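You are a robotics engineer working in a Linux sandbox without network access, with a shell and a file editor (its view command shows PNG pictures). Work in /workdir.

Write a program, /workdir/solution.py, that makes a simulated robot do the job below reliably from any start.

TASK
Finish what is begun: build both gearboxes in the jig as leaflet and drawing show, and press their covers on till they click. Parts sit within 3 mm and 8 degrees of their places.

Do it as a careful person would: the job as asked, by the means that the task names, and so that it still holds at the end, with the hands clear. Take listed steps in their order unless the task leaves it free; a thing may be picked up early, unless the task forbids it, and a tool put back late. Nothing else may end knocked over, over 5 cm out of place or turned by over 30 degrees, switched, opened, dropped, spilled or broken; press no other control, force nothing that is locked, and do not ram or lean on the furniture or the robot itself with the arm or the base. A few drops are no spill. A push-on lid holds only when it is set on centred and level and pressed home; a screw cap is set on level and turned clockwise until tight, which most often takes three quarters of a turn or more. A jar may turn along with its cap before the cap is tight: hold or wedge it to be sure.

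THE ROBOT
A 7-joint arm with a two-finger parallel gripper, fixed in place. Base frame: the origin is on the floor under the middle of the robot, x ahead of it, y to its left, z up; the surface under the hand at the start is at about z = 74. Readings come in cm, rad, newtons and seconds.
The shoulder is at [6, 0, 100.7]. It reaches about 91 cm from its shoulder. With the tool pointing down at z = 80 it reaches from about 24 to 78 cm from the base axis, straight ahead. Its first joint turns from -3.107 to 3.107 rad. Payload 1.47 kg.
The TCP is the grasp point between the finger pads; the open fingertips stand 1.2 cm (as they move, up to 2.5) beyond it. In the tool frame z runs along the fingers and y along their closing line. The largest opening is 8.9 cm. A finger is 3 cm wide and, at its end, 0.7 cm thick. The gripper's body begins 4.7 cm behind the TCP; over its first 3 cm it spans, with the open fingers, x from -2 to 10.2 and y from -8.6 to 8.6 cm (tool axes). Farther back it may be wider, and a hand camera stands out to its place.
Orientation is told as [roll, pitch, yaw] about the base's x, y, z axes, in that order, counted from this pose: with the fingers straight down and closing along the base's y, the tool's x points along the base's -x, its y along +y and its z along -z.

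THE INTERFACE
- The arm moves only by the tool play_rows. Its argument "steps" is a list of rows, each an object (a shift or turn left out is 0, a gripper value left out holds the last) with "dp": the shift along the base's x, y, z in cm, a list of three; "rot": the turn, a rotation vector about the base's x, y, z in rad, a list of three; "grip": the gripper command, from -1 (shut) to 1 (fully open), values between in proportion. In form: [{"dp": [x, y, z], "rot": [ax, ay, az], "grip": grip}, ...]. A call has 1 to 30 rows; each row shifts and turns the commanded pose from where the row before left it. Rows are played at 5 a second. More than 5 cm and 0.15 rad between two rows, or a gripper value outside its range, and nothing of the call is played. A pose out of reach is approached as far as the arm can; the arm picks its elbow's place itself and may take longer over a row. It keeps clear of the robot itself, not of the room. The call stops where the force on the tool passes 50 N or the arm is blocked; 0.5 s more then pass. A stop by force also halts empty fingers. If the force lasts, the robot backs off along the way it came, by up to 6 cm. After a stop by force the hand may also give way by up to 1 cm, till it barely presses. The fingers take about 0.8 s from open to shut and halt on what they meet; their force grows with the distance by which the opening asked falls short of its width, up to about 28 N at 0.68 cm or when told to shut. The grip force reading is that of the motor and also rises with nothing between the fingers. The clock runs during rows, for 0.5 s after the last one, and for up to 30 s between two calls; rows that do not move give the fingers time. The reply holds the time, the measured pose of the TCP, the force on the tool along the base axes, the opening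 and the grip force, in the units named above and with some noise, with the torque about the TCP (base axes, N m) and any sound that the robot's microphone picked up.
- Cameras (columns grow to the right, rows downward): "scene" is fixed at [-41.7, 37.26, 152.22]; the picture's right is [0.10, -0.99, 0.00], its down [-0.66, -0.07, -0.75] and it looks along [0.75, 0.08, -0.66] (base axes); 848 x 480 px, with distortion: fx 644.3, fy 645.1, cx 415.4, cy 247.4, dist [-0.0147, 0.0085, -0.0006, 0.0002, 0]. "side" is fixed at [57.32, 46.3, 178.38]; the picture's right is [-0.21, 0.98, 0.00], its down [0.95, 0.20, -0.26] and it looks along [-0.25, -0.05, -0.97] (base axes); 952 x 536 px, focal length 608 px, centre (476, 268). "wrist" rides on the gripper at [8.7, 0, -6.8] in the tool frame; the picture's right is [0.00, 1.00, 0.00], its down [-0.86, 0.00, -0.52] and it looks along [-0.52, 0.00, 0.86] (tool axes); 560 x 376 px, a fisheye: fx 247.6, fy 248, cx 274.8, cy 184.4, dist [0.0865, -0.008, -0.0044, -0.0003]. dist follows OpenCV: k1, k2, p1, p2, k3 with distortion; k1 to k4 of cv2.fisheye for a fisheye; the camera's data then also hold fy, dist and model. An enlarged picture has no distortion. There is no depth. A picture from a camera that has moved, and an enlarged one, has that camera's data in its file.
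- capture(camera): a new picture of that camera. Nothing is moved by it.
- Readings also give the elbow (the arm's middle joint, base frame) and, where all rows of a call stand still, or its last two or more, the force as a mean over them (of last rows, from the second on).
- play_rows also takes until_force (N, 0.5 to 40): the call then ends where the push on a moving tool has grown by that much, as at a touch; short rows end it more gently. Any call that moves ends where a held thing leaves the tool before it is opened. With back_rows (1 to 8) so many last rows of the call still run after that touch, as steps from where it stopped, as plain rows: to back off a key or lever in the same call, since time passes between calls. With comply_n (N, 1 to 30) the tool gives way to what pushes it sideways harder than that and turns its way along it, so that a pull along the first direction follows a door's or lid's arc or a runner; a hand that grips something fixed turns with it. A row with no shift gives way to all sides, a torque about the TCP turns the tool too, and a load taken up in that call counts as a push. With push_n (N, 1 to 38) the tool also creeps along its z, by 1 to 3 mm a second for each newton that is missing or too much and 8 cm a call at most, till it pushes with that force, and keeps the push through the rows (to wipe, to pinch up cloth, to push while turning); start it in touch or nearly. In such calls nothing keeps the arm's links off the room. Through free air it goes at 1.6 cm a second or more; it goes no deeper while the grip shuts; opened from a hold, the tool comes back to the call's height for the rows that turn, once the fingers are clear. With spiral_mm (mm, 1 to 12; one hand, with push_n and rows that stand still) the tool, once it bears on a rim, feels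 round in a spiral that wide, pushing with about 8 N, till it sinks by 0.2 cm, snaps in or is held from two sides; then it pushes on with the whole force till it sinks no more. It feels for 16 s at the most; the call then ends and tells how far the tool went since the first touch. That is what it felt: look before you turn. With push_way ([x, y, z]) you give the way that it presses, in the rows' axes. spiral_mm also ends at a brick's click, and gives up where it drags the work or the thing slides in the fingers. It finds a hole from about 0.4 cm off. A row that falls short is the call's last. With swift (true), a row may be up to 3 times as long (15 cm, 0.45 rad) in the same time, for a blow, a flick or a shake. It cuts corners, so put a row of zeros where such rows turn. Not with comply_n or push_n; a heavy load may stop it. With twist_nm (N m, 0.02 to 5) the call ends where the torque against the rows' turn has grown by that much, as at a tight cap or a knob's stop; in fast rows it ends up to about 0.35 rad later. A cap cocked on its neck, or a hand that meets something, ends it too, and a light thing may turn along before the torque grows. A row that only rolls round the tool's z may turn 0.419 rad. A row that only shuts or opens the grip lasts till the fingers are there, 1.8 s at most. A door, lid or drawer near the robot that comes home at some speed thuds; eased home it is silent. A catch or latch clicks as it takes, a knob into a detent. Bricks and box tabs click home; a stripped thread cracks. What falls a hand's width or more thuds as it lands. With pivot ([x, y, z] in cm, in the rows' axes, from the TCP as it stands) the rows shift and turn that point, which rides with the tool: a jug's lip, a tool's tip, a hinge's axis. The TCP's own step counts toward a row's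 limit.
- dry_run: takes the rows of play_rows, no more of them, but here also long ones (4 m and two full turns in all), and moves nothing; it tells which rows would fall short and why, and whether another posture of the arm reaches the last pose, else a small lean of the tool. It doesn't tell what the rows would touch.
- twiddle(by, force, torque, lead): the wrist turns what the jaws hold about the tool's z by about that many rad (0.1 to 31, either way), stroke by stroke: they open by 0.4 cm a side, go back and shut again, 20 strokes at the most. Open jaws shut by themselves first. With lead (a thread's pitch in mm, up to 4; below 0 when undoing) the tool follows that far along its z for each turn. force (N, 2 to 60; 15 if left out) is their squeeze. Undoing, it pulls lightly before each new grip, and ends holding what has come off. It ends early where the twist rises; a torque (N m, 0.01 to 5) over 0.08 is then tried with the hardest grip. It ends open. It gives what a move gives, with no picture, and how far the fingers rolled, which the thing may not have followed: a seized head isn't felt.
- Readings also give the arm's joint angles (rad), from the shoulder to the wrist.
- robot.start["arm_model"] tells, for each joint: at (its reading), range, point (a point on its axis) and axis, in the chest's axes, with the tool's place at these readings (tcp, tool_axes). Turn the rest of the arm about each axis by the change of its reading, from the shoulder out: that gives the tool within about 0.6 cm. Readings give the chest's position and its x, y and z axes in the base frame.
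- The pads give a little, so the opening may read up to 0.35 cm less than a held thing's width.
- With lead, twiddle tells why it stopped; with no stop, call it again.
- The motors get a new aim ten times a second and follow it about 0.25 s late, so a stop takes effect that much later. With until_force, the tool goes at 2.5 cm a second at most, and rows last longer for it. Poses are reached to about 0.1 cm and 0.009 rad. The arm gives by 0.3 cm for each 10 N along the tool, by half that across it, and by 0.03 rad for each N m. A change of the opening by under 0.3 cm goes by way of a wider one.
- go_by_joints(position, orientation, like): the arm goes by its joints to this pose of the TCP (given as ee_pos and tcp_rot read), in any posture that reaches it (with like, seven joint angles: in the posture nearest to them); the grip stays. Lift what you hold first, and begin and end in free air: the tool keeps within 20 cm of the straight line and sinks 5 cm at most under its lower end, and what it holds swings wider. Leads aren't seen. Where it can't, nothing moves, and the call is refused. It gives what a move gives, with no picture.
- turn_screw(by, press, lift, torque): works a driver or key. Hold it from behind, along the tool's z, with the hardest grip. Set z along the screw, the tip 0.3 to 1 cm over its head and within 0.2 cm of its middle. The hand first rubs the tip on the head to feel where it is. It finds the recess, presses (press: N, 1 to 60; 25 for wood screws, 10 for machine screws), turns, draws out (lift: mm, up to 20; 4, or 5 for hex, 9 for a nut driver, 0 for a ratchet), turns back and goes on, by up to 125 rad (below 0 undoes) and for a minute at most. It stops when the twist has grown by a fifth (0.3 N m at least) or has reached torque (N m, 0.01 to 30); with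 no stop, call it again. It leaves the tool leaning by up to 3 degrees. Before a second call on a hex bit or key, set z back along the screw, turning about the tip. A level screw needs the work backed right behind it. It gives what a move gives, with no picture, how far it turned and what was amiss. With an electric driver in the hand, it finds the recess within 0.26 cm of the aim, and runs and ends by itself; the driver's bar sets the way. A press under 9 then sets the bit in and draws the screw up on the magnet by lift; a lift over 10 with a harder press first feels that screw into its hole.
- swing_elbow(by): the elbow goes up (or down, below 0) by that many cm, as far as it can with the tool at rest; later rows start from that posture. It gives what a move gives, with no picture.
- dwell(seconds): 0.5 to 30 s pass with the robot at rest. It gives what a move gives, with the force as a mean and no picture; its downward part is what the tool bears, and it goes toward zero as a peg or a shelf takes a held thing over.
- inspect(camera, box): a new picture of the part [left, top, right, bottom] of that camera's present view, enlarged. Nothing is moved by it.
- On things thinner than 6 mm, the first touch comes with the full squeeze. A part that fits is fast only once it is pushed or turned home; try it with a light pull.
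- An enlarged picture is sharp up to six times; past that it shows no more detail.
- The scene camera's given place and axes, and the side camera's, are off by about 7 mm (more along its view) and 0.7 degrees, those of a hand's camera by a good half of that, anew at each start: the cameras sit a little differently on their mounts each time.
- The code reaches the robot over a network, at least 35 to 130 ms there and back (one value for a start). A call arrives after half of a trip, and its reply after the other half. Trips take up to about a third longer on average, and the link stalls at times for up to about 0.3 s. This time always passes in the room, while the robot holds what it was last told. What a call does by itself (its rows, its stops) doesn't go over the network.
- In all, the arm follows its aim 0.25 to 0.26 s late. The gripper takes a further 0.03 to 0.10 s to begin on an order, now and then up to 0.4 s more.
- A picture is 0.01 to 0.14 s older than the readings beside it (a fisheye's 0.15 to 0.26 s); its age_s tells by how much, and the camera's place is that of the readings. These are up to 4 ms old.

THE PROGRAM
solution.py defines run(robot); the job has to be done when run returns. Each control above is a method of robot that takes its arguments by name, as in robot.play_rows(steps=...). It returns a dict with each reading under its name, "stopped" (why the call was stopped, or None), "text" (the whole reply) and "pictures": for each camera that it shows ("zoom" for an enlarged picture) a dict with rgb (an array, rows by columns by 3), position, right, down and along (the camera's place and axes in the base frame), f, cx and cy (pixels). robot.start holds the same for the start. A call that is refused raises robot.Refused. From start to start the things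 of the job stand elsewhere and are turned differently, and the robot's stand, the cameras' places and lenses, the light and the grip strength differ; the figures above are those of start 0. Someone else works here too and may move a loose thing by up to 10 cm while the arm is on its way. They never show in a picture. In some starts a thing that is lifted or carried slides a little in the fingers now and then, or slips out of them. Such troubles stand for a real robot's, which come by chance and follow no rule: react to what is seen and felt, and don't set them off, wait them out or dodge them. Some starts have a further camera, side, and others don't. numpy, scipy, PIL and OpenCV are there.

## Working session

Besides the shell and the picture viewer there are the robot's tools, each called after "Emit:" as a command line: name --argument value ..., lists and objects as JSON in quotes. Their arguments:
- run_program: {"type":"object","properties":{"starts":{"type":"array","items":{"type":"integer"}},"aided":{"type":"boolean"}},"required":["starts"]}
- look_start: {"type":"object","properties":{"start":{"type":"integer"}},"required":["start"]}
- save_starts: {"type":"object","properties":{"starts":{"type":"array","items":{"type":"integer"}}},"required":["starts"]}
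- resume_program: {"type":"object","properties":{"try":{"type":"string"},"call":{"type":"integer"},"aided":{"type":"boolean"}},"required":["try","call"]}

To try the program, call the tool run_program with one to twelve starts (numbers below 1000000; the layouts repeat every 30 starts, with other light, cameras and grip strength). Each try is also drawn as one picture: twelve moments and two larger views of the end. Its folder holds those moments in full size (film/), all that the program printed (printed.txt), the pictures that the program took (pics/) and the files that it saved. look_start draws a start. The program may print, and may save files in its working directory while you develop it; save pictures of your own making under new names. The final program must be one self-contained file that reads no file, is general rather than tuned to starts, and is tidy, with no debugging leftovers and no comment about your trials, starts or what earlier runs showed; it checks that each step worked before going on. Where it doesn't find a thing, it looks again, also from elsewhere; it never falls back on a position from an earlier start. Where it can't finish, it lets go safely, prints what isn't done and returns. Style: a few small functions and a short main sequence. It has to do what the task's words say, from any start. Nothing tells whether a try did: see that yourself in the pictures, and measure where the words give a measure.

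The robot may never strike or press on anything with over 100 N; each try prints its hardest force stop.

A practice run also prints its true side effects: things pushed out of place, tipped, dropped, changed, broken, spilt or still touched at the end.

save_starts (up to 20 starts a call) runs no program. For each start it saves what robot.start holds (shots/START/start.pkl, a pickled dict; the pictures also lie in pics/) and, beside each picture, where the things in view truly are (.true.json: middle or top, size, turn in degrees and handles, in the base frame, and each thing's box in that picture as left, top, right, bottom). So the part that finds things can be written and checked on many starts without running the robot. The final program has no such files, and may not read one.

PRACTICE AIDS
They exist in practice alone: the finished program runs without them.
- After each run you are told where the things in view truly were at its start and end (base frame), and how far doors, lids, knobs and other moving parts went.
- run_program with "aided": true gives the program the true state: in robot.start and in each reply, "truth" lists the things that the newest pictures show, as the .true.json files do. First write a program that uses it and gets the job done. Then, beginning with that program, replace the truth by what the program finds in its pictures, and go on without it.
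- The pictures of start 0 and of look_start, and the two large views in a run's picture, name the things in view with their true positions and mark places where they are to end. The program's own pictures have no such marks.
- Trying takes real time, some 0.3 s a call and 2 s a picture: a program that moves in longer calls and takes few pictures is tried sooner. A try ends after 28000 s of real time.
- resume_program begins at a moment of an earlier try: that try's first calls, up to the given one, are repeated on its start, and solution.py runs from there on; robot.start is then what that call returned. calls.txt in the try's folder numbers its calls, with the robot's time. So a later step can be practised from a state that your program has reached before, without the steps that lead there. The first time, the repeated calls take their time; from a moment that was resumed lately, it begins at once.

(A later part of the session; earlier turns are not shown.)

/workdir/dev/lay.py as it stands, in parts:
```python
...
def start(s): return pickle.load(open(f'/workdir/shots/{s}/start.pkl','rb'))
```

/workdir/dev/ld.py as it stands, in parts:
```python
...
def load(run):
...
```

View /workdir/v/a.jpg

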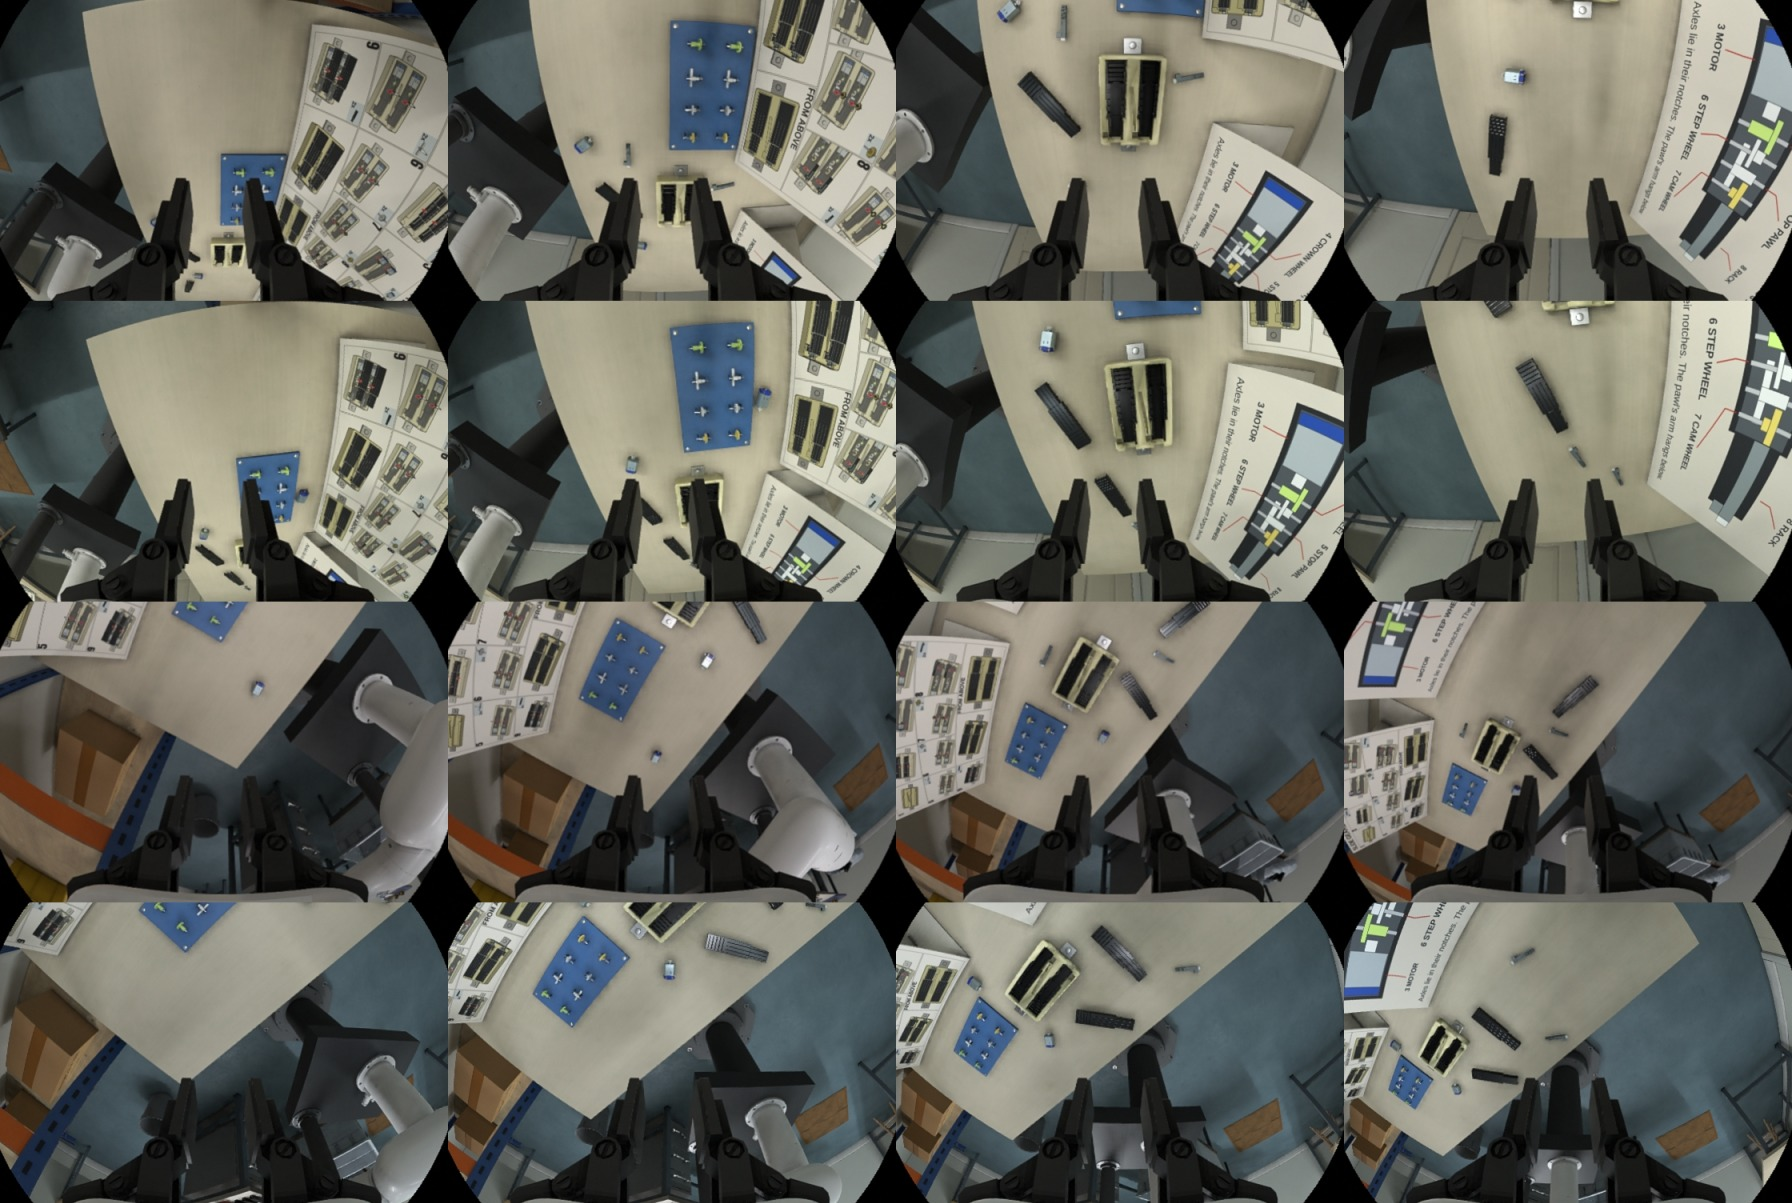

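```bash
cd /workdir && ls && cat src/10_base.py
```

```text
dev
pics
runs
shots
solution.py
src
start0
v
"""Builds both slide gearboxes in the jig, in the leaflet's order, and presses their covers on.

Lengths are in cm, angles in rad. A fixture's frame has x along the gearbox (from the motor to the
rack), y away from the robot and z up. The hand's frame is the base frame while the tool points
down unturned: the camera is on its -x side and the fingers close along its y.
"""
import itertools

import cv2
import numpy as np
from scipy import ndimage
from scipy.optimize import least_squares
from scipy.spatial.transform import Rotation

UP = np.array([0.0, 0.0, 1.0])
SHOULDER = np.array([6.0, 0.0, 100.7])
TABLE_Z = 74.0
FULL_OPENING = 8.9

TRAY_SIZE = (18.8, 11.0)
TRAY_TOP = 0.6
TRAY_SCREWS = np.array([[x, y, 0.7] for x in (-8.8, 8.8) for y in (-4.9, 4.9)])


class Trouble(Exception):
    """A step can't be finished."""


# ---------------------------------------------------------------- poses and pictures

class Pose:
    """A rigid placement: origin p and axes R."""

    def __init__(self, p=(0, 0, 0), R=np.eye(3)):
        self.p, self.R = np.array(p, float), R

    @staticmethod
    def of(x=0.0, y=0.0, z=0.0, roll=0.0, pitch=0.0, yaw=0.0):
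        return Pose((x, y, z), Rotation.from_euler("xyz", (roll, pitch, yaw)).as_matrix())

    def __call__(self, points):
        return np.asarray(points, float) @ self.R.T + self.p

    def __matmul__(self, other):
        return Pose(self(other.p), self.R @ other.R)

    def inverse(self):
        return Pose(-self.p @ self.R, self.R.T)

    def shifted(self, by):
        return Pose(self.p + by, self.R)

    def at_height(self, z):
        return Pose((*self.p[:2], z), self.R)

    def nudged(self, by):
        """Shifted by by[:3] and turned about its origin by by[3:], both in base axes."""
        return Pose(self.p + by[:3], Rotation.from_rotvec(by[3:]).as_matrix() @ self.R)

    def minus(self, other):
        """The nudge that leads from other to this pose."""
        return np.r_[self.p - other.p, Rotation.from_matrix(self.R @ other.R.T).as_rotvec()]

    @property
    def yaw(self):
        return np.arctan2(self.R[1, 0] - self.R[0, 1], self.R[0, 0] + self.R[1, 1])


class View:
    """A picture with its camera; fix corrects the camera's given place on its mount."""

    def __init__(self, picture, fix=Pose()):
        self.picture, self.rgb = picture, picture["rgb"]
        axes = np.array([picture[k] for k in ("right", "down", "along")]).T
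        self.camera = Pose(picture["position"], Rotation.from_matrix(axes).as_matrix()) @ fix
        self.focal = np.array([picture["f"], picture.get("fy", picture["f"])])
        self.centre = np.array([picture["cx"], picture["cy"]])

    def project(self, points):
        q = (points - self.camera.p) @ self.camera.R
        if self.picture.get("model") != "fisheye":
            return self.centre + self.focal * q[..., :2] / np.maximum(q[..., 2:], 1e-3)
        radius = np.hypot(q[..., :1], q[..., 1:2]) + 1e-9
        angle = np.arctan2(radius, q[..., 2:])
        angle = angle * np.polyval([*self.picture["dist"][::-1], 1], np.minimum(angle, 1.4) ** 2)
        return self.centre + self.focal * q[..., :2] * angle / radius

    def sample(self, points, image=None):
        """The picture's values at a grid of points; zero outside the picture."""
        image = self.rgb.astype(np.float32) if image is None else image
        return cv2.remap(image, self.project(points).astype(np.float32), None, cv2.INTER_LINEAR)


class Sheet:
    """A grid of points on the x-y plane of a frame, to draw pictures to scale on."""

    def __init__(self, frame, size, step):
        self.frame, self.step = frame, step
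        x, y = (np.arange(-round(s / 2 / step), round(s / 2 / step) + 1) * step for s in size)
        self.corner = np.array([x[0], y[0]])
        self.points = frame(np.dstack([*np.meshgrid(x, y), np.zeros((len(y), len(x)))]))

    def pose(self, cell, turn=0.0):
        return self.frame @ Pose.of(*(self.corner + np.array(cell) * self.step), yaw=turn)

    def cells(self, points):
        return (self.frame.inverse()(points)[..., :2] - self.corner) / self.step


def blueness(rgb):
    return np.log((rgb[..., 2] + 4) / (rgb[..., 0] + 4))


def outlines(mask):
    return cv2.findContours(mask.astype(np.uint8), cv2.RETR_EXTERNAL, cv2.CHAIN_APPROX_NONE)[0]


def long_box(outline):
    """Middle, length, width and direction of the smallest rectangle round an outline."""
    middle, (length, width), turn = cv2.minAreaRect(outline)
    if length < width:
        length, width, turn = width, length, turn + 90
    return middle, length, width, np.radians(turn)


# ---------------------------------------------------------------- the hand

def tip_depth(opening):
    """How far the fingertips stand below the TCP at this opening."""
    return 5.5 * np.sqrt(1 - (opening / 11 - 0.148) ** 2) - 3.0


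def wrist_yaw(pose):
    """The pose's yaw, counted within the one full turn that the last joint has there."""
    bearing = np.arctan2(pose.p[1], pose.p[0] - SHOULDER[0])
    return bearing - (bearing - pose.yaw) % (2 * np.pi)


class Hand:
    """Moves the hand and takes its pictures."""

    def __init__(self, robot):
        self.robot, self.reading = robot, robot.start
        self.aim, self.yaw, self.sag = self.pose, self.pose.yaw, np.zeros(6)
        self.opening, self.sounds = FULL_OPENING, []
        self.lens, self.fix = robot.start["pictures"]["wrist"], Pose()
        self.mount = self.pose.inverse() @ View(self.lens).camera

    @property
    def pose(self):
        return Pose.of(*self.reading["ee_pos"], *self.reading["tcp_rot"])

    @property
    def width(self):
        return self.reading["grip_width"]

    def row(self, nudge=np.zeros(6)):
        grip = float(np.clip(2 * self.opening / FULL_OPENING - 1, -1, 1))
        return {"dp": nudge[:3].tolist(), "rot": nudge[3:].tolist(), "grip": grip}

    def play(self, rows, **options):
        """Plays rows; tells whether all of them ran."""
        for first in range(0, len(rows), 30):
            self.reading = self.robot.play_rows(steps=rows[first:first + 30], **options)
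            self.sounds += [line for line in self.reading["text"].splitlines() if line.startswith("heard")]
            if self.reading["stopped"]:
                self.aim = self.pose.nudged(-self.sag)
                self.yaw += (self.aim.yaw - self.yaw + np.pi) % (2 * np.pi) - np.pi
                return False
        return True

    def rows_to(self, goal, step):
        """Rows along the straight line to goal, turning the way that the last joint allows."""
        goal = goal.nudged(-self.sag)
        start, first_yaw, last_yaw = self.aim, self.yaw, wrist_yaw(goal)
        leans = [Rotation.from_matrix(p.R @ Pose.of(yaw=-p.yaw).R).as_rotvec() for p in (start, goal)]
        turn = abs(last_yaw - first_yaw) + np.linalg.norm(leans[1] - leans[0])
        count = int(max(np.linalg.norm(goal.p - start.p) / step, turn / 0.14) - 1e-3) + 1
        rows = []
        for t in np.arange(1, count + 1) / count:
            self.yaw = first_yaw + t * (last_yaw - first_yaw)
            upright = Pose.of(*(start.p + t * (goal.p - start.p)), yaw=self.yaw)
            pose = upright.nudged(np.r_[0, 0, 0, leans[0] + t * (leans[1] - leans[0])])
            rows.append(self.row(pose.minus(self.aim)))
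            self.aim = pose
        return rows

    def go(self, *poses, step=4.5, **options):
        """Goes through the poses with a short rest at each; tells whether nothing stopped it."""
        rows = []
        for pose in poses:
            rows += self.rows_to(pose, step) + [self.row()]
        return self.play(rows, **options)

    def open_to(self, opening):
        self.opening = opening
        self.play([self.row()] * 3)

    def look(self):
        return View(self.robot.capture(camera="wrist")["pictures"]["wrist"], self.fix)

    def zoom(self, points):
        """An enlarged picture of the part of the hand camera's view that holds these points."""
        lens = View(self.lens)
        lens.camera = self.pose @ self.mount @ self.fix
        pixels = np.clip(lens.project(points), 0, lens.rgb.shape[1::-1])
        low, high = pixels.min(0), pixels.max(0)
        half = max(45, (high - low).max() / 2 + 4)
        box = np.r_[(low + high) / 2 - half, (low + high) / 2 + half]
        box = np.clip(box, 0, lens.rgb.shape[1::-1] * 2).astype(int).tolist()
        return View(self.robot.inspect(camera="wrist", box=box)["pictures"]["zoom"], self.fix)


def block(length, width, bottom, top, x=0.0, y=0.0):
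    """The corners of an upright box."""
    return np.array(list(itertools.product((x - length / 2, x + length / 2),
                                           (y - width / 2, y + width / 2), (bottom, top))))


def spot_tray(view):
    """The misfit and rough frame of the blue patch that is most like the tray."""
    sheet = Sheet(Pose((40, 10, TABLE_Z + TRAY_TOP)), (110, 170), 0.3)
    blue = ndimage.binary_closing(blueness(view.sample(sheet.points)) > 0.38)
    best = (np.inf, None)
    for outline in outlines(blue):
        middle, length, width, turn = long_box(outline)
        misfit = np.abs(np.array([length, width]) * sheet.step / TRAY_SIZE - 1).sum()
        misfit += 1 - cv2.contourArea(outline) / max(length * width, 1)
        if misfit < best[0]:
            frame = sheet.pose(middle, turn).at_height(TABLE_Z)
            faces_robot = frame.R[:, 1] @ (frame.p - SHOULDER) < 0
            best = (misfit, frame @ Pose.of(yaw=np.pi * faces_robot))
    return best
```

```bash
cd /workdir && for f in dev/rec.py dev/ld.py dev/lay.py dev/mont.py; do echo "=== $f"; cat $f; done; sed -n '/^def run/,$p' solution.py; ls runs; nproc; free -g
```

```text
=== dev/rec.py


class Recorder:
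    def __init__(s, robot):
        import pickle, time
        s.r, s.start, s.Refused, s.n = robot, robot.start, robot.Refused, 0
        s.f = open('rec.pkl', 'wb'); s.pickle = pickle; s.tag = ''; s.out = open('log.txt', 'w'); s.last = robot.start
    def log(s, *a): print(f'[{s.n} {s.last.get("time", 0):.0f}s]', *a, file=s.out, flush=True)
    def __getattr__(s, name):
        def call(**k):
            r = getattr(s.r, name)(**k); s.n += 1
            if 'ee_pos' in r: s.last = r
            d = {a: b for a, b in r.items() if a != 'pictures'}
            pics = {c: {a: b for a, b in p.items() if a != 'rgb'} for c, p in r.get('pictures', {}).items()}
            s.pickle.dump(dict(n=s.n, name=name, args=k, reply=d, pics=pics, tag=s.tag, pose=(s.last['ee_pos'], s.last['tcp_rot'], s.last['grip_width'])), s.f); s.f.flush()
            if name == 'play_rows' and (r['stopped'] or 'heard' in r['text']):
                s.log('   #', r['stopped'], [l for l in r['text'].splitlines() if 'heard' in l], r['ee_pos'], r['grip_width'])
            return r
        return call
=== dev/ld.py
import pickle,glob,json,cv2,numpy as np,os
def load(run):
    R=[]
    with open(run+'/rec.pkl','rb') as f:
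        while True:
            try: R.append(pickle.load(f))
            except EOFError: break
    files=[x for x in sorted(glob.glob(run+'/pics/*.png'),key=lambda x:int(os.path.basename(x).split('_')[0])) if not os.path.basename(x).startswith('000_')]
    k=0
    for r in R:
        for c,p in r['pics'].items():
            r['file']=files[k]; k+=1; r['pic']=Lazy(p); r['pic'].file=r['file']
    return R
class Lazy(dict):
    def __missing__(s,k):
        if k!='rgb': raise KeyError(k)
        s[k]=cv2.imread(s.file)[...,::-1].copy(); return s[k]
def mod():
    import types
    m=types.ModuleType('m'); src=''.join(open(f).read() for f in sorted(glob.glob('/workdir/src/*.py')))
    open('/tmp/all.py','w').write(src); exec(compile(src,'/tmp/all.py','exec'),m.__dict__); return m
=== dev/lay.py
import pickle,json,numpy as np
def layout(s):
    T={}
    for c in ['scene','wrist','side']:
        for t in json.load(open(f'/workdir/shots/{s%30}/pics/000_{c}.true.json'))['things']:
            T[(t['name'],tuple(t['centre']))]=t
    T=list(T.values())
    H=[t for t in T if t['name']=='housing half']; J=np.mean([t['centre'] for t in H],0); yaw=H[0]['yaw']
    u=np.array([np.cos(np.radians(yaw)),np.sin(np.radians(yaw)),0]); v=np.cross([0,0,1],u)
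    return T,J,yaw,u,v
def start(s): return pickle.load(open(f'/workdir/shots/{s}/start.pkl','rb'))
=== dev/mont.py
import cv2,numpy as np,sys,glob
def mont(files,out,cols=3,scale=1.0,gamma=1.0):
    ims=[cv2.imread(x) if isinstance(x,str) else x for x in files]
    h=max(i.shape[0] for i in ims);w=max(i.shape[1] for i in ims)
    ims=[cv2.copyMakeBorder(i,0,h-i.shape[0],0,w-i.shape[1],0) for i in ims]
    while len(ims)%cols: ims.append(np.zeros_like(ims[0]))
    m=np.vstack([np.hstack(ims[i:i+cols]) for i in range(0,len(ims),cols)])
    if scale!=1: m=cv2.resize(m,None,fx=scale,fy=scale,interpolation=cv2.INTER_AREA if scale<1 else cv2.INTER_CUBIC)
    if gamma!=1: m=(255*(m/255.)**gamma).astype(np.uint8)
    cv2.imwrite(out,m,[1,92])
if __name__=='__main__':
    mont(sys.argv[5:],sys.argv[1],int(sys.argv[2]),float(sys.argv[3]),float(sys.argv[4]))
def run(robot):
    truth = robot.start['truth']; robot = Recorder(robot); h = Hand(robot)
    misfit, tray = min((spot_tray(View(p)) for p in robot.start['pictures'].values()), key=lambda x: x[0])
    robot.log(misfit, tray.p, tray.yaw, 'hand', tray.inverse()(h.pose.p))
    h.opening = 3.0
    h.go(h.pose.shifted((tray @ Pose.of(0, -5)).p * [1,1,0] - h.pose.p * [1,1,0]), tray @ Pose.of(0, -5, 20))
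    robot.tag = 'cal'
    for x, y, z, yaw in [(2, -1, 15, 0), (2.5, -1, 9, 0), (0, -4, 15, -90), (-2, -1, 15, -180), (-2.5, -1, 9, -180)]:
        h.go(tray @ Pose.of(x, y, z, yaw=np.radians(yaw))); h.zoom(tray(block(19.5, 11.7, .6, .6)))
        robot.log(h.pose.minus(h.aim).round(3), h.reading['joint angles'], h.reading['elbow'])
    h.go(tray @ Pose.of(0, -6, 15, yaw=np.pi))
    robot.tag = 'over'
    for x in (-20, 0, 20, 40, 55):
        h.go(tray @ Pose.of(x, -7, 22)); h.look(); robot.log(h.pose.minus(h.aim).round(3), h.reading['joint angles'], h.reading['elbow'])
    for t in truth:
        if t['name'] == 'housing half':
            robot.tag = 'housing'; f = Pose.of(*t['centre'][:2], 76, yaw=np.radians(t['yaw']))
            for x, z in ((4.5, 6), (0, 7)):
                h.go(f @ Pose.of(x, 0, z)); h.zoom(f(block(12.4, 4, 0, 0)))
    for t in truth:
        if t['tilt'] == 0 and t['name'] != 'housing half':
            f = Pose.of(*t['centre'], yaw=np.radians(t['yaw'])); q = tray.inverse() @ f
            if q.p[1] > 1 or np.hypot(f.p[0] - 6, f.p[1]) > 70: continue
            robot.tag = t['name']; h.opening = t['size'][1] + 1.5
            g = f @ Pose.of(0, 0, 9, yaw=np.pi * (q.R[1, 0] < 0))
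            mid = tray @ Pose.of(q.p[0], -10, 10); here = tray @ Pose.of(tray.inverse()(h.aim.p)[0], -10, 10)
            h.go(Pose(here.p, h.aim.R), Pose(mid.p, g.R), g); h.zoom(f(block(t['size'][0] + 3, t['size'][1] + 3, 0, 0)))
            robot.log(t['name'], h.pose.minus(h.aim).round(3), h.reading['joint angles'], h.reading['elbow'])
003_start7
004_start3
005_start3
006_start3
007_start3
008_start3
009_start0
009_start12
009_start20
009_start21
009_start22
009_start24
009_start27
009_start9
2
               total        used        free      shared  buff/cache   available
Mem:               3           0           3           0           0           3
Swap:              0           0           0
```

```bash
cd /workdir && cut -c1-220 runs/009_start20/log.txt; python3 - <<'E'
import sys; sys.path.insert(0,'dev')
from ld import *
for run in ['runs/009_start20','runs/009_start24']:
  R=load(run)
  for r in R[:20]:
    if r['name']=='play_rows':
        t=r['reply']['text']
        print(r['n'],r['tag'],len(r['args']['steps']),r['reply']['ee_pos'],r['reply']['tcp_rot'],r['reply']['stopped'], t[:200].replace('\n',' | ') if 'reach' in t or 'short' in t else '')
E
```

```text
[0 0s] 0.0576542287592392 [49.15  2.2  74.  ] -1.570796326794897 hand [ 35.97 -29.61  28.36]
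[3 6s] [-3.93e+00  1.60e+00  7.80e+00  4.00e-03  3.00e-03  5.57e-01] [-2.251, -2.021, 0.609, 2.162, 1.468, 2.601, 3.061] [26.06, 20.12, 91.76]
[5 7s] [-4.080e+00  1.920e+00  1.295e+01  8.000e-03  4.000e-03  5.660e-01] [-2.203, -2.018, 0.661, 2.187, 1.459, 2.559, 3.058] [25.38, 20.73, 91.8]
[7 8s] [-1.110e+00 -7.000e-01  6.950e+00  9.000e-03 -2.000e-03  2.128e+00] [-2.204, -2.018, 0.661, 2.189, 1.457, 2.557, 3.065] [25.54, 20.73, 91.63]
[9 9s] [-4.240e+00 -2.780e+00  7.060e+00 -5.000e-03  8.000e-03 -2.585e+00] [-2.204, -2.014, 0.66, 2.189, 1.45, 2.557, 3.058] [25.22, 20.91, 91.93]
[11 10s] [-4.33  -3.33  12.6   -0.017  0.015 -2.585] [-2.201, -2.023, 0.672, 2.194, 1.452, 2.557, 3.056] [25.37, 20.72, 91.67]
[14 16s] [-4.130e+00 -3.330e+00  1.239e+01  1.100e-02 -1.400e-02 -2.585e+00] [-1.398, -1.37, 0.792, 1.946, 1.007, 2.161, 0.55] [5.04, 28.47, 109.88]
[16 18s] [-4.290e+00 -3.290e+00  1.231e+01  1.300e-02 -1.200e-02 -2.586e+00] [-1.614, -1.192, 0.77, 2.128, 0.777, 1.939, 0.093] [10.8, 25.56, 115.09]
[18 20s] [-4.260e+00 -3.220e+00  1.223e+01  1.300e-02 -1.200e-02 -2.586e+00] [-2.014, -0.812, 0.937, 2.002, 0.637, 1.665, -0.171] [18.19, 15.4, 123.28]
[20 22s] [-4.300e+00 -3.310e+00  1.263e+01  1.100e-02 -1.400e-02 -2.586e+00] [-2.944, -0.51, 1.658, 1.508, 0.517, 1.573, -0.25] [21.49, -2.49, 126.24]
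[22 23s] [-4.250e+00  9.590e+00  1.257e+01  1.000e-02 -1.400e-02 -2.583e+00] [-3.063, -0.695, 1.578, 1.408, 0.709, 1.681, -0.37] [24.93, -3.91, 123.18]
[32 32s] can motor [-4.15   9.6   12.49   0.016 -0.018 -2.585] [-1.297, -1.496, 0.794, 2.641, 0.838, 1.827, 0.049] [1.77, 29.12, 106.45]
[35 40s] slide rack [ 1.770e+00  1.251e+01  1.316e+01  3.000e-03  1.900e-02 -1.976e+00] [-2.772, -2.019, 0.644, 2.269, 1.316, 2.566, 3.061] [33.48, 7.4, 91.43]
[38 44s] can motor [-3.840e+00 -2.566e+01  1.257e+01  1.300e-02  1.100e-02  5.410e-01] [-2.07, -1.763, 0.763, 2.585, 0.916, 2.145, 2.398] [23.42, 24.1, 98.95]
[41 48s] housing cover [ 2.700e+00  5.660e+00  1.312e+01  1.100e-02  1.800e-02 -1.311e+00] [-2.677, -2.016, 0.641, 2.297, 1.271, 2.562, 3.067] [32.56, 9.92, 91.94]
[43 49s] housing cover [ 7.300e-01  2.402e+01  1.312e+01 -6.000e-03  4.100e-02 -3.021e+00] [-2.693, -2.018, 0.635, 2.286, 1.279, 2.58, 3.065] [32.91, 9.56, 92.03]
1  24 [44.05, 1.95, 97.05] [-0.002, 0.002, -1.016] None time: 4.9 | ee_pos: [44.05, 1.95, 97.05] | tcp_rot: [-0.002, 0.002, -1.016] | ft_force: [-0.1, -0.1, -0.1] | moment: [-0.01, 0.0, 0.0] | grip_width: 3.04 | grip_force: 0.1 | joint angles: [-2.251, -2.019, 0.6, 2.16
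2 cal 3 [44.22, 1.8, 96.8] [-0.002, 0.005, -1.014] None time: 5.7 | ee_pos: [44.22, 1.8, 96.8] | tcp_rot: [-0.002, 0.005, -1.014] | ft_force: [0.4, -0.1, 0.2] | moment: [0.03, 0.02, -0.02] | grip_width: 3.04 | grip_force: 0.0 | joint angles: [-2.251, -2.021, 0.609, 2.16
4 cal 3 [44.07, 1.62, 95.95] [-0.002, 0.009, -1.005] None time: 6.7 | ee_pos: [44.07, 1.62, 95.95] | tcp_rot: [-0.002, 0.009, -1.005] | ft_force: [-0.1, -0.4, -0.6] | moment: [-0.02, -0.03, 0.01] | grip_width: 3.04 | grip_force: 0.0 | joint angles: [-2.203, -2.018, 0.661,
6 cal 13 [44.04, 1.5, 95.95] [-0.002, 0.007, -1.014] None time: 7.6 | ee_pos: [44.04, 1.5, 95.95] | tcp_rot: [-0.002, 0.007, -1.014] | ft_force: [-0.5, 0.2, 0.3] | moment: [0.01, 0.01, 0.04] | grip_width: 3.04 | grip_force: 0.0 | joint angles: [-2.204, -2.018, 0.661, 2.18
8 cal 13 [43.91, 1.42, 96.06] [-0.002, 0.007, -1.014] None time: 8.6 | ee_pos: [43.91, 1.42, 96.06] | tcp_rot: [-0.002, 0.007, -1.014] | ft_force: [0.4, 0.4, 0.2] | moment: [-0.02, 0.01, 0.0] | grip_width: 3.04 | grip_force: 0.0 | joint angles: [-2.204, -2.014, 0.66, 2.189
10 cal 3 [43.82, 1.37, 95.6] [-0.009, 0.014, -1.014] None time: 9.6 | ee_pos: [43.82, 1.37, 95.6] | tcp_rot: [-0.009, 0.014, -1.014] | ft_force: [0.0, 0.4, 0.4] | moment: [0.0, 0.03, 0.0] | grip_width: 3.04 | grip_force: 0.1 | joint angles: [-2.201, -2.023, 0.672, 2.194, 
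12 cal 3 [38.89, -1.16, 101.71] [-0.007, 0.012, -1.014] None 
13 over 24 [38.02, 18.87, 108.39] [-0.005, 0.012, 2.127] None 
15 over 6 [37.86, -1.09, 108.31] [-0.007, 0.011, 2.126] None 
17 over 6 [37.89, -21.02, 108.23] [-0.007, 0.011, 2.126] None 
19 over 6 [37.85, -41.11, 108.63] [-0.005, 0.012, 2.126] None 
1  19 [41.81, 34.75, 98.91] [0.0, 0.0, 0.002] None time: 3.0 | ee_pos: [41.81, 34.75, 98.91] | tcp_rot: [0.0, 0.0, 0.002] | ft_force: [0.6, 0.0, 0.8] | moment: [0.04, 0.02, 0.01] | grip_width: 3.01 | grip_force: 0.0 | joint angles: [-1.506, -1.681, 0.857, 1.752, 1.
2 cal 3 [42.43, 34.95, 98.05] [0.0, 0.002, 0.011] None time: 3.8 | ee_pos: [42.43, 34.95, 98.05] | tcp_rot: [0.0, 0.002, 0.011] | ft_force: [-0.4, 0.4, -0.3] | moment: [0.01, 0.04, -0.01] | grip_width: 3.01 | grip_force: 0.1 | joint angles: [-1.555, -1.738, 0.819, 1.74
4 cal 3 [42.83, 34.6, 92.03] [-0.004, 0.002, 0.011] None 
6 cal 13 [42.76, 34.51, 92.03] [-0.003, 0.0, 0.001] None time: 5.8 | ee_pos: [42.76, 34.51, 92.03] | tcp_rot: [-0.003, 0.0, 0.001] | ft_force: [0.0, 0.2, 0.4] | moment: [0.01, 0.0, 0.04] | grip_width: 3.01 | grip_force: 0.1 | joint angles: [-1.4, -1.724, 1.04, 1.861, 1.5
8 cal 13 [42.77, 34.52, 92.03] [-0.003, 0.0, 0.001] None time: 6.6 | ee_pos: [42.77, 34.52, 92.03] | tcp_rot: [-0.003, 0.0, 0.001] | ft_force: [-0.3, -0.5, 0.2] | moment: [-0.05, 0.0, 0.0] | grip_width: 3.01 | grip_force: 0.1 | joint angles: [-1.4, -1.724, 1.04, 1.861, 1
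10 cal 3 [42.63, 34.66, 90.96] [-0.003, 0.004, 0.01] None time: 7.4 | ee_pos: [42.63, 34.66, 90.96] | tcp_rot: [-0.003, 0.004, 0.01] | ft_force: [-0.1, 1.1, 0.0] | moment: [-0.01, 0.01, 0.0] | grip_width: 3.01 | grip_force: 0.0 | joint angles: [-1.36, -1.689, 1.101, 1.874
12 cal 3 [40.92, 29.34, 96.83] [-0.003, 0.002, 0.01] None 
13 over 24 [25.93, 42.65, 103.87] [-0.005, 0.0, -3.126] None 
15 over 6 [40.23, 28.47, 103.92] [-0.007, -0.001, -3.127] None 
17 over 6 [54.26, 14.34, 103.86] [-0.007, -0.001, -3.127] None 
19 over 6 [68.4, 0.19, 103.82] [-0.007, 0.003, -3.133] None 
```

```bash
cd /workdir && python3 - <<'E'
import sys; sys.path.insert(0,'dev')
from ld import *
for run in ['runs/009_start20','runs/009_start24']:
  R=load(run)
  r=R[0]; print(r['reply']['text']); 
  for s in r['args']['steps']: print(np.round(s['dp'],2),np.round(s['rot'],3))
import pickle
for s in range(30):
    st=pickle.load(open(f'shots/{s}/start.pkl','rb')); print(s,st['ee_pos'],st['joint angles'],st['elbow'])
print(st['arm_model'])
E
```

```text
time: 4.9
ee_pos: [44.05, 1.95, 97.05]
tcp_rot: [-0.002, 0.002, -1.016]
ft_force: [-0.1, -0.1, -0.1]
moment: [-0.01, 0.0, 0.0]
grip_width: 3.04
grip_force: 0.1
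joint angles: [-2.251, -2.019, 0.6, 2.162, 1.457, 2.606, 3.058]
elbow: [26.01, 20.09, 91.87]
out of reach, approached as far as the arm can: row 20 (row 20: joint 2, 7 at its end (1 is at the shoulder); short by 0.7 cm and 0.122 rad)
joints allow a turn about the tool's z of: [0.0, -6.283]
chest position: [0.02, 0.0, 100.7]
chest axes: [[1.0, -0.0001, 0.0], [0.0001, 1.0, 0.0], [0.0, 0.0, 1.0]]
[2.46 3.6  0.  ] [0. 0. 0.]
[2.46 3.6  0.  ] [0. 0. 0.]
[2.46 3.6  0.  ] [0. 0. 0.]
[2.46 3.6  0.  ] [0. 0. 0.]
[2.46 3.6  0.  ] [0. 0. 0.]
[2.46 3.6  0.  ] [0. 0. 0.]
[2.46 3.6  0.  ] [0. 0. 0.]
[2.46 3.6  0.  ] [0. 0. 0.]
[2.46 3.6  0.  ] [0. 0. 0.]
[2.46 3.6  0.  ] [0. 0. 0.]
[0. 0. 0.] [0. 0. 0.]
[ 0.   0.  -0.7] [ 0.     0.    -0.131]
[ 0.   0.  -0.7] [ 0.     0.    -0.131]
[ 0.   0.  -0.7] [ 0.     0.    -0.131]
[ 0.   0.  -0.7] [ 0.     0.    -0.131]
[ 0.   0.  -0.7] [ 0.     0.    -0.131]
[ 0.   0.  -0.7] [ 0.     0.    -0.131]
[ 0.   0.  -0.7] [ 0.     0.    -0.131]
[ 0.   0.  -0.7] [ 0.     0.    -0.131]
[ 0.   0.  -0.7] [ 0.     0.    -0.131]
[ 0.   0.  -0.7] [ 0.     0.    -0.131]
[ 0.   0.  -0.7] [ 0.     0.    -0.131]
[ 0.   0.  -0.7] [ 0.     0.    -0.131]
[0. 0. 0.] [0. 0. 0.]
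time: 3.0
ee_pos: [41.81, 34.75, 98.91]
tcp_rot: [0.0, 0.0, 0.002]
ft_force: [0.6, 0.0, 0.8]
moment: [0.04, 0.02, 0.01]
grip_width: 3.01
grip_force: 0.0
joint angles: [-1.506, -1.681, 0.857, 1.752, 1.557, 2.292, 3.06]
elbow: [7.92, 29.77, 101.13]
out of reach, approached as far as the arm can: row 10 (row 10: joint 7 at its end (1 is at the shoulder); short by 3.3 cm and 0.0 rad)
joints allow a turn about the tool's z of: [0.0, -6.109]
chest position: [-0.0, 0.01, 100.7]
chest axes: [[1.0, 0.0001, 0.0], [-0.0001, 1.0, 0.0001], [0.0, -0.0001, 1.0]]
[-0.45  4.32  0.  ] [0. 0. 0.]
[-0.45  4.32  0.  ] [0. 0. 0.]
[-0.45  4.32  0.  ] [0. 0. 0.]
[-0.45  4.32  0.  ] [0. 0. 0.]
[-0.45  4.32  0.  ] [0. 0. 0.]
[-0.45  4.32  0.  ] [0. 0. 0.]
[-0.45  4.32  0.  ] [0. 0. 0.]
[-0.45  4.32  0.  ] [0. 0. 0.]
[-0.45  4.32  0.  ] [0. 0. 0.]
[-0.45  4.32  0.  ] [0. 0. 0.]
[-0.45  4.32  0.  ] [0. 0. 0.]
[0. 0. 0.] [0. 0. 0.]
[ 0.    0.   -0.84] [ 0.     0.    -0.131]
[ 0.    0.   -0.84] [ 0.     0.    -0.131]
[ 0.    0.   -0.84] [ 0.     0.    -0.131]
[ 0.    0.   -0.84] [ 0.     0.    -0.131]
[ 0.    0.   -0.84] [ 0.     0.    -0.131]
[ 0.    0.   -0.84] [ 0.     0.    -0.131]
[0. 0. 0.] [0. 0. 0.]
0 [16.94, 47.96, 102.47] [1.335, 0.045, 0.012, 1.82, 0.0, 1.274, -1.794] [7.52, 6.45, 129.69]
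1 [36.22, 12.28, 109.0] [1.182, -0.637, -0.55, 2.152, -0.316, 1.553, -2.414] [3.31, -13.78, 126.61]
2 [43.88, 22.63, 100.74] [0.649, -0.119, -0.105, 2.054, -0.014, 1.206, -2.592] [7.75, 0.85, 130.5]
3 [43.35, 15.1, 103.59] [1.41, -0.428, -0.86, 2.098, -0.328, 1.344, -2.468] [8.34, -9.22, 128.85]
4 [47.54, 24.31, 98.76] [0.405, 0.026, 0.126, 1.951, -0.003, 1.164, -2.609] [11.49, 3.01, 129.81]
5 [32.18, 37.99, 107.79] [0.955, -0.059, 0.012, 1.791, 0.0, 1.412, -2.175] [8.11, 2.89, 130.47]
6 [40.65, -1.04, 108.89] [1.304, -0.857, -0.827, 2.07, -0.597, 1.707, -2.548] [4.33, -20.21, 122.54]
7 [38.79, 5.26, 108.34] [1.354, -0.824, -0.761, 2.135, -0.532, 1.656, -2.412] [5.49, -19.33, 123.47]
8 [3.15, 40.25, 108.23] [1.62, -0.253, 0.019, 1.974, 0.005, 1.421, -1.504] [5.94, -2.47, 130.34]
9 [1.79, 42.53, 98.92] [1.665, -0.154, 0.005, 2.143, 0.0, 1.152, -1.473] [5.78, 0.52, 130.63]
10 [23.59, 41.77, 105.95] [1.141, -0.091, 0.03, 1.876, 0.003, 1.356, -1.972] [6.81, 2.28, 130.18]
11 [23.9, 44.2, 107.64] [1.161, -0.007, 0.024, 1.737, 0.0, 1.414, -1.955] [8.02, 4.74, 129.87]
12 [30.63, 42.95, 105.73] [1.04, 0.054, 0.01, 1.719, 0.0, 1.368, -2.091] [9.18, 6.09, 129.59]
13 [44.59, 21.06, 107.31] [0.651, -0.136, -0.141, 1.883, -0.019, 1.393, -2.627] [7.53, 0.34, 130.44]
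14 [42.51, 28.44, 102.6] [0.654, -0.052, 0.007, 1.93, 0.0, 1.264, -2.48] [8.8, 2.34, 130.08]
15 [16.35, 38.27, 99.2] [1.319, -0.26, -0.012, 2.241, -0.003, 1.162, -1.833] [5.52, -2.34, 130.68]
16 [15.94, 37.8, 100.71] [1.326, -0.288, -0.01, 2.22, -0.003, 1.208, -1.824] [5.42, -3.34, 130.29]
17 [41.2, 1.27, 108.71] [1.358, -0.829, -0.84, 2.063, -0.585, 1.684, -2.505] [5.72, -19.51, 123.35]
18 [30.84, 31.86, 101.44] [0.897, -0.246, 0.01, 2.162, 0.003, 1.225, -2.236] [4.93, -1.46, 130.12]
19 [22.42, 33.18, 101.74] [1.107, -0.365, 0.005, 2.258, 0.0, 1.248, -2.03] [3.46, -4.95, 130.05]
20 [19.54, -33.77, 102.36] [-1.197, -0.387, 0.005, 2.26, 0.003, 1.269, 1.95] [3.64, 5.88, 129.87]
21 [6.84, 39.53, 101.33] [1.524, -0.274, 0.023, 2.19, 0.007, 1.225, -1.597] [5.42, -3.0, 130.25]
22 [15.3, 40.63, 105.99] [1.346, -0.211, 0.0, 1.998, 0.0, 1.354, -1.796] [5.7, -1.11, 130.37]
23 [16.04, 32.3, 101.33] [1.285, -0.476, -0.012, 2.358, -0.005, 1.258, -1.866] [3.6, -8.34, 129.26]
24 [46.01, -5.15, 99.03] [-1.651, -0.894, 1.136, 2.157, 0.787, 1.497, 2.349] [12.58, 21.08, 120.71]
25 [43.1, -15.56, 102.59] [-0.773, -0.274, 0.333, 2.138, 0.093, 1.264, 2.663] [5.01, 3.4, 130.35]
26 [11.7, 43.24, 107.58] [1.417, -0.145, 0.021, 1.887, 0.003, 1.4, -1.703] [6.13, 1.12, 130.81]
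27 [5.52, 52.92, 104.33] [1.567, 0.173, 0.014, 1.611, -0.003, 1.358, -1.56] [6.21, 10.23, 128.69]
28 [22.58, 30.45, 101.73] [1.047, -0.447, 0.021, 2.325, 0.009, 1.264, -2.079] [1.67, -7.02, 129.62]
29 [36.48, 14.22, 98.86] [1.098, -0.565, -0.557, 2.416, -0.304, 1.236, -2.424] [2.87, -11.85, 127.69]
{'at': [1.09781, -0.56549, -0.55606, 2.41519, -0.30404, 1.23569, -2.42391], 'range': [[-3.05433, 3.05433], [-2.02458, 2.05949], [-3.05433, 3.05433], [-0.05236, 3.15905], [-3.05433, 3.05433], [-1.65806, 3.10669], [-3.05433, 3.05433]], 'point': [[6.0, 0.0, 0.0], [6.0, 0.0, 0.0], [-1.15, -13.97, 24.74], [3.03, -11.88, 27.13], [30.76, 9.23, 22.85], [30.76, 9.23, 22.85], [36.49, 14.23, 13.15]], 'axis': [[0.0, 0.0, 1.0], [-0.8902, 0.4556, 0.0], [-0.2441, -0.4769, 0.8444], [-0.5531, 0.7837, 0.2828], [0.7116, 0.6209, -0.3289], [-0.6574, 0.7535, 0.0], [-0.0001, -0.0001, -1.0]], 'slides': [False, False, False, False, False, False, False], 'tcp': [36.48, 14.23, -1.83], 'tool_axes': [[-1.0, 0.0003, 0.0001], [0.0003, 1.0, -0.0001], [-0.0001, -0.0001, -1.0]]}
```

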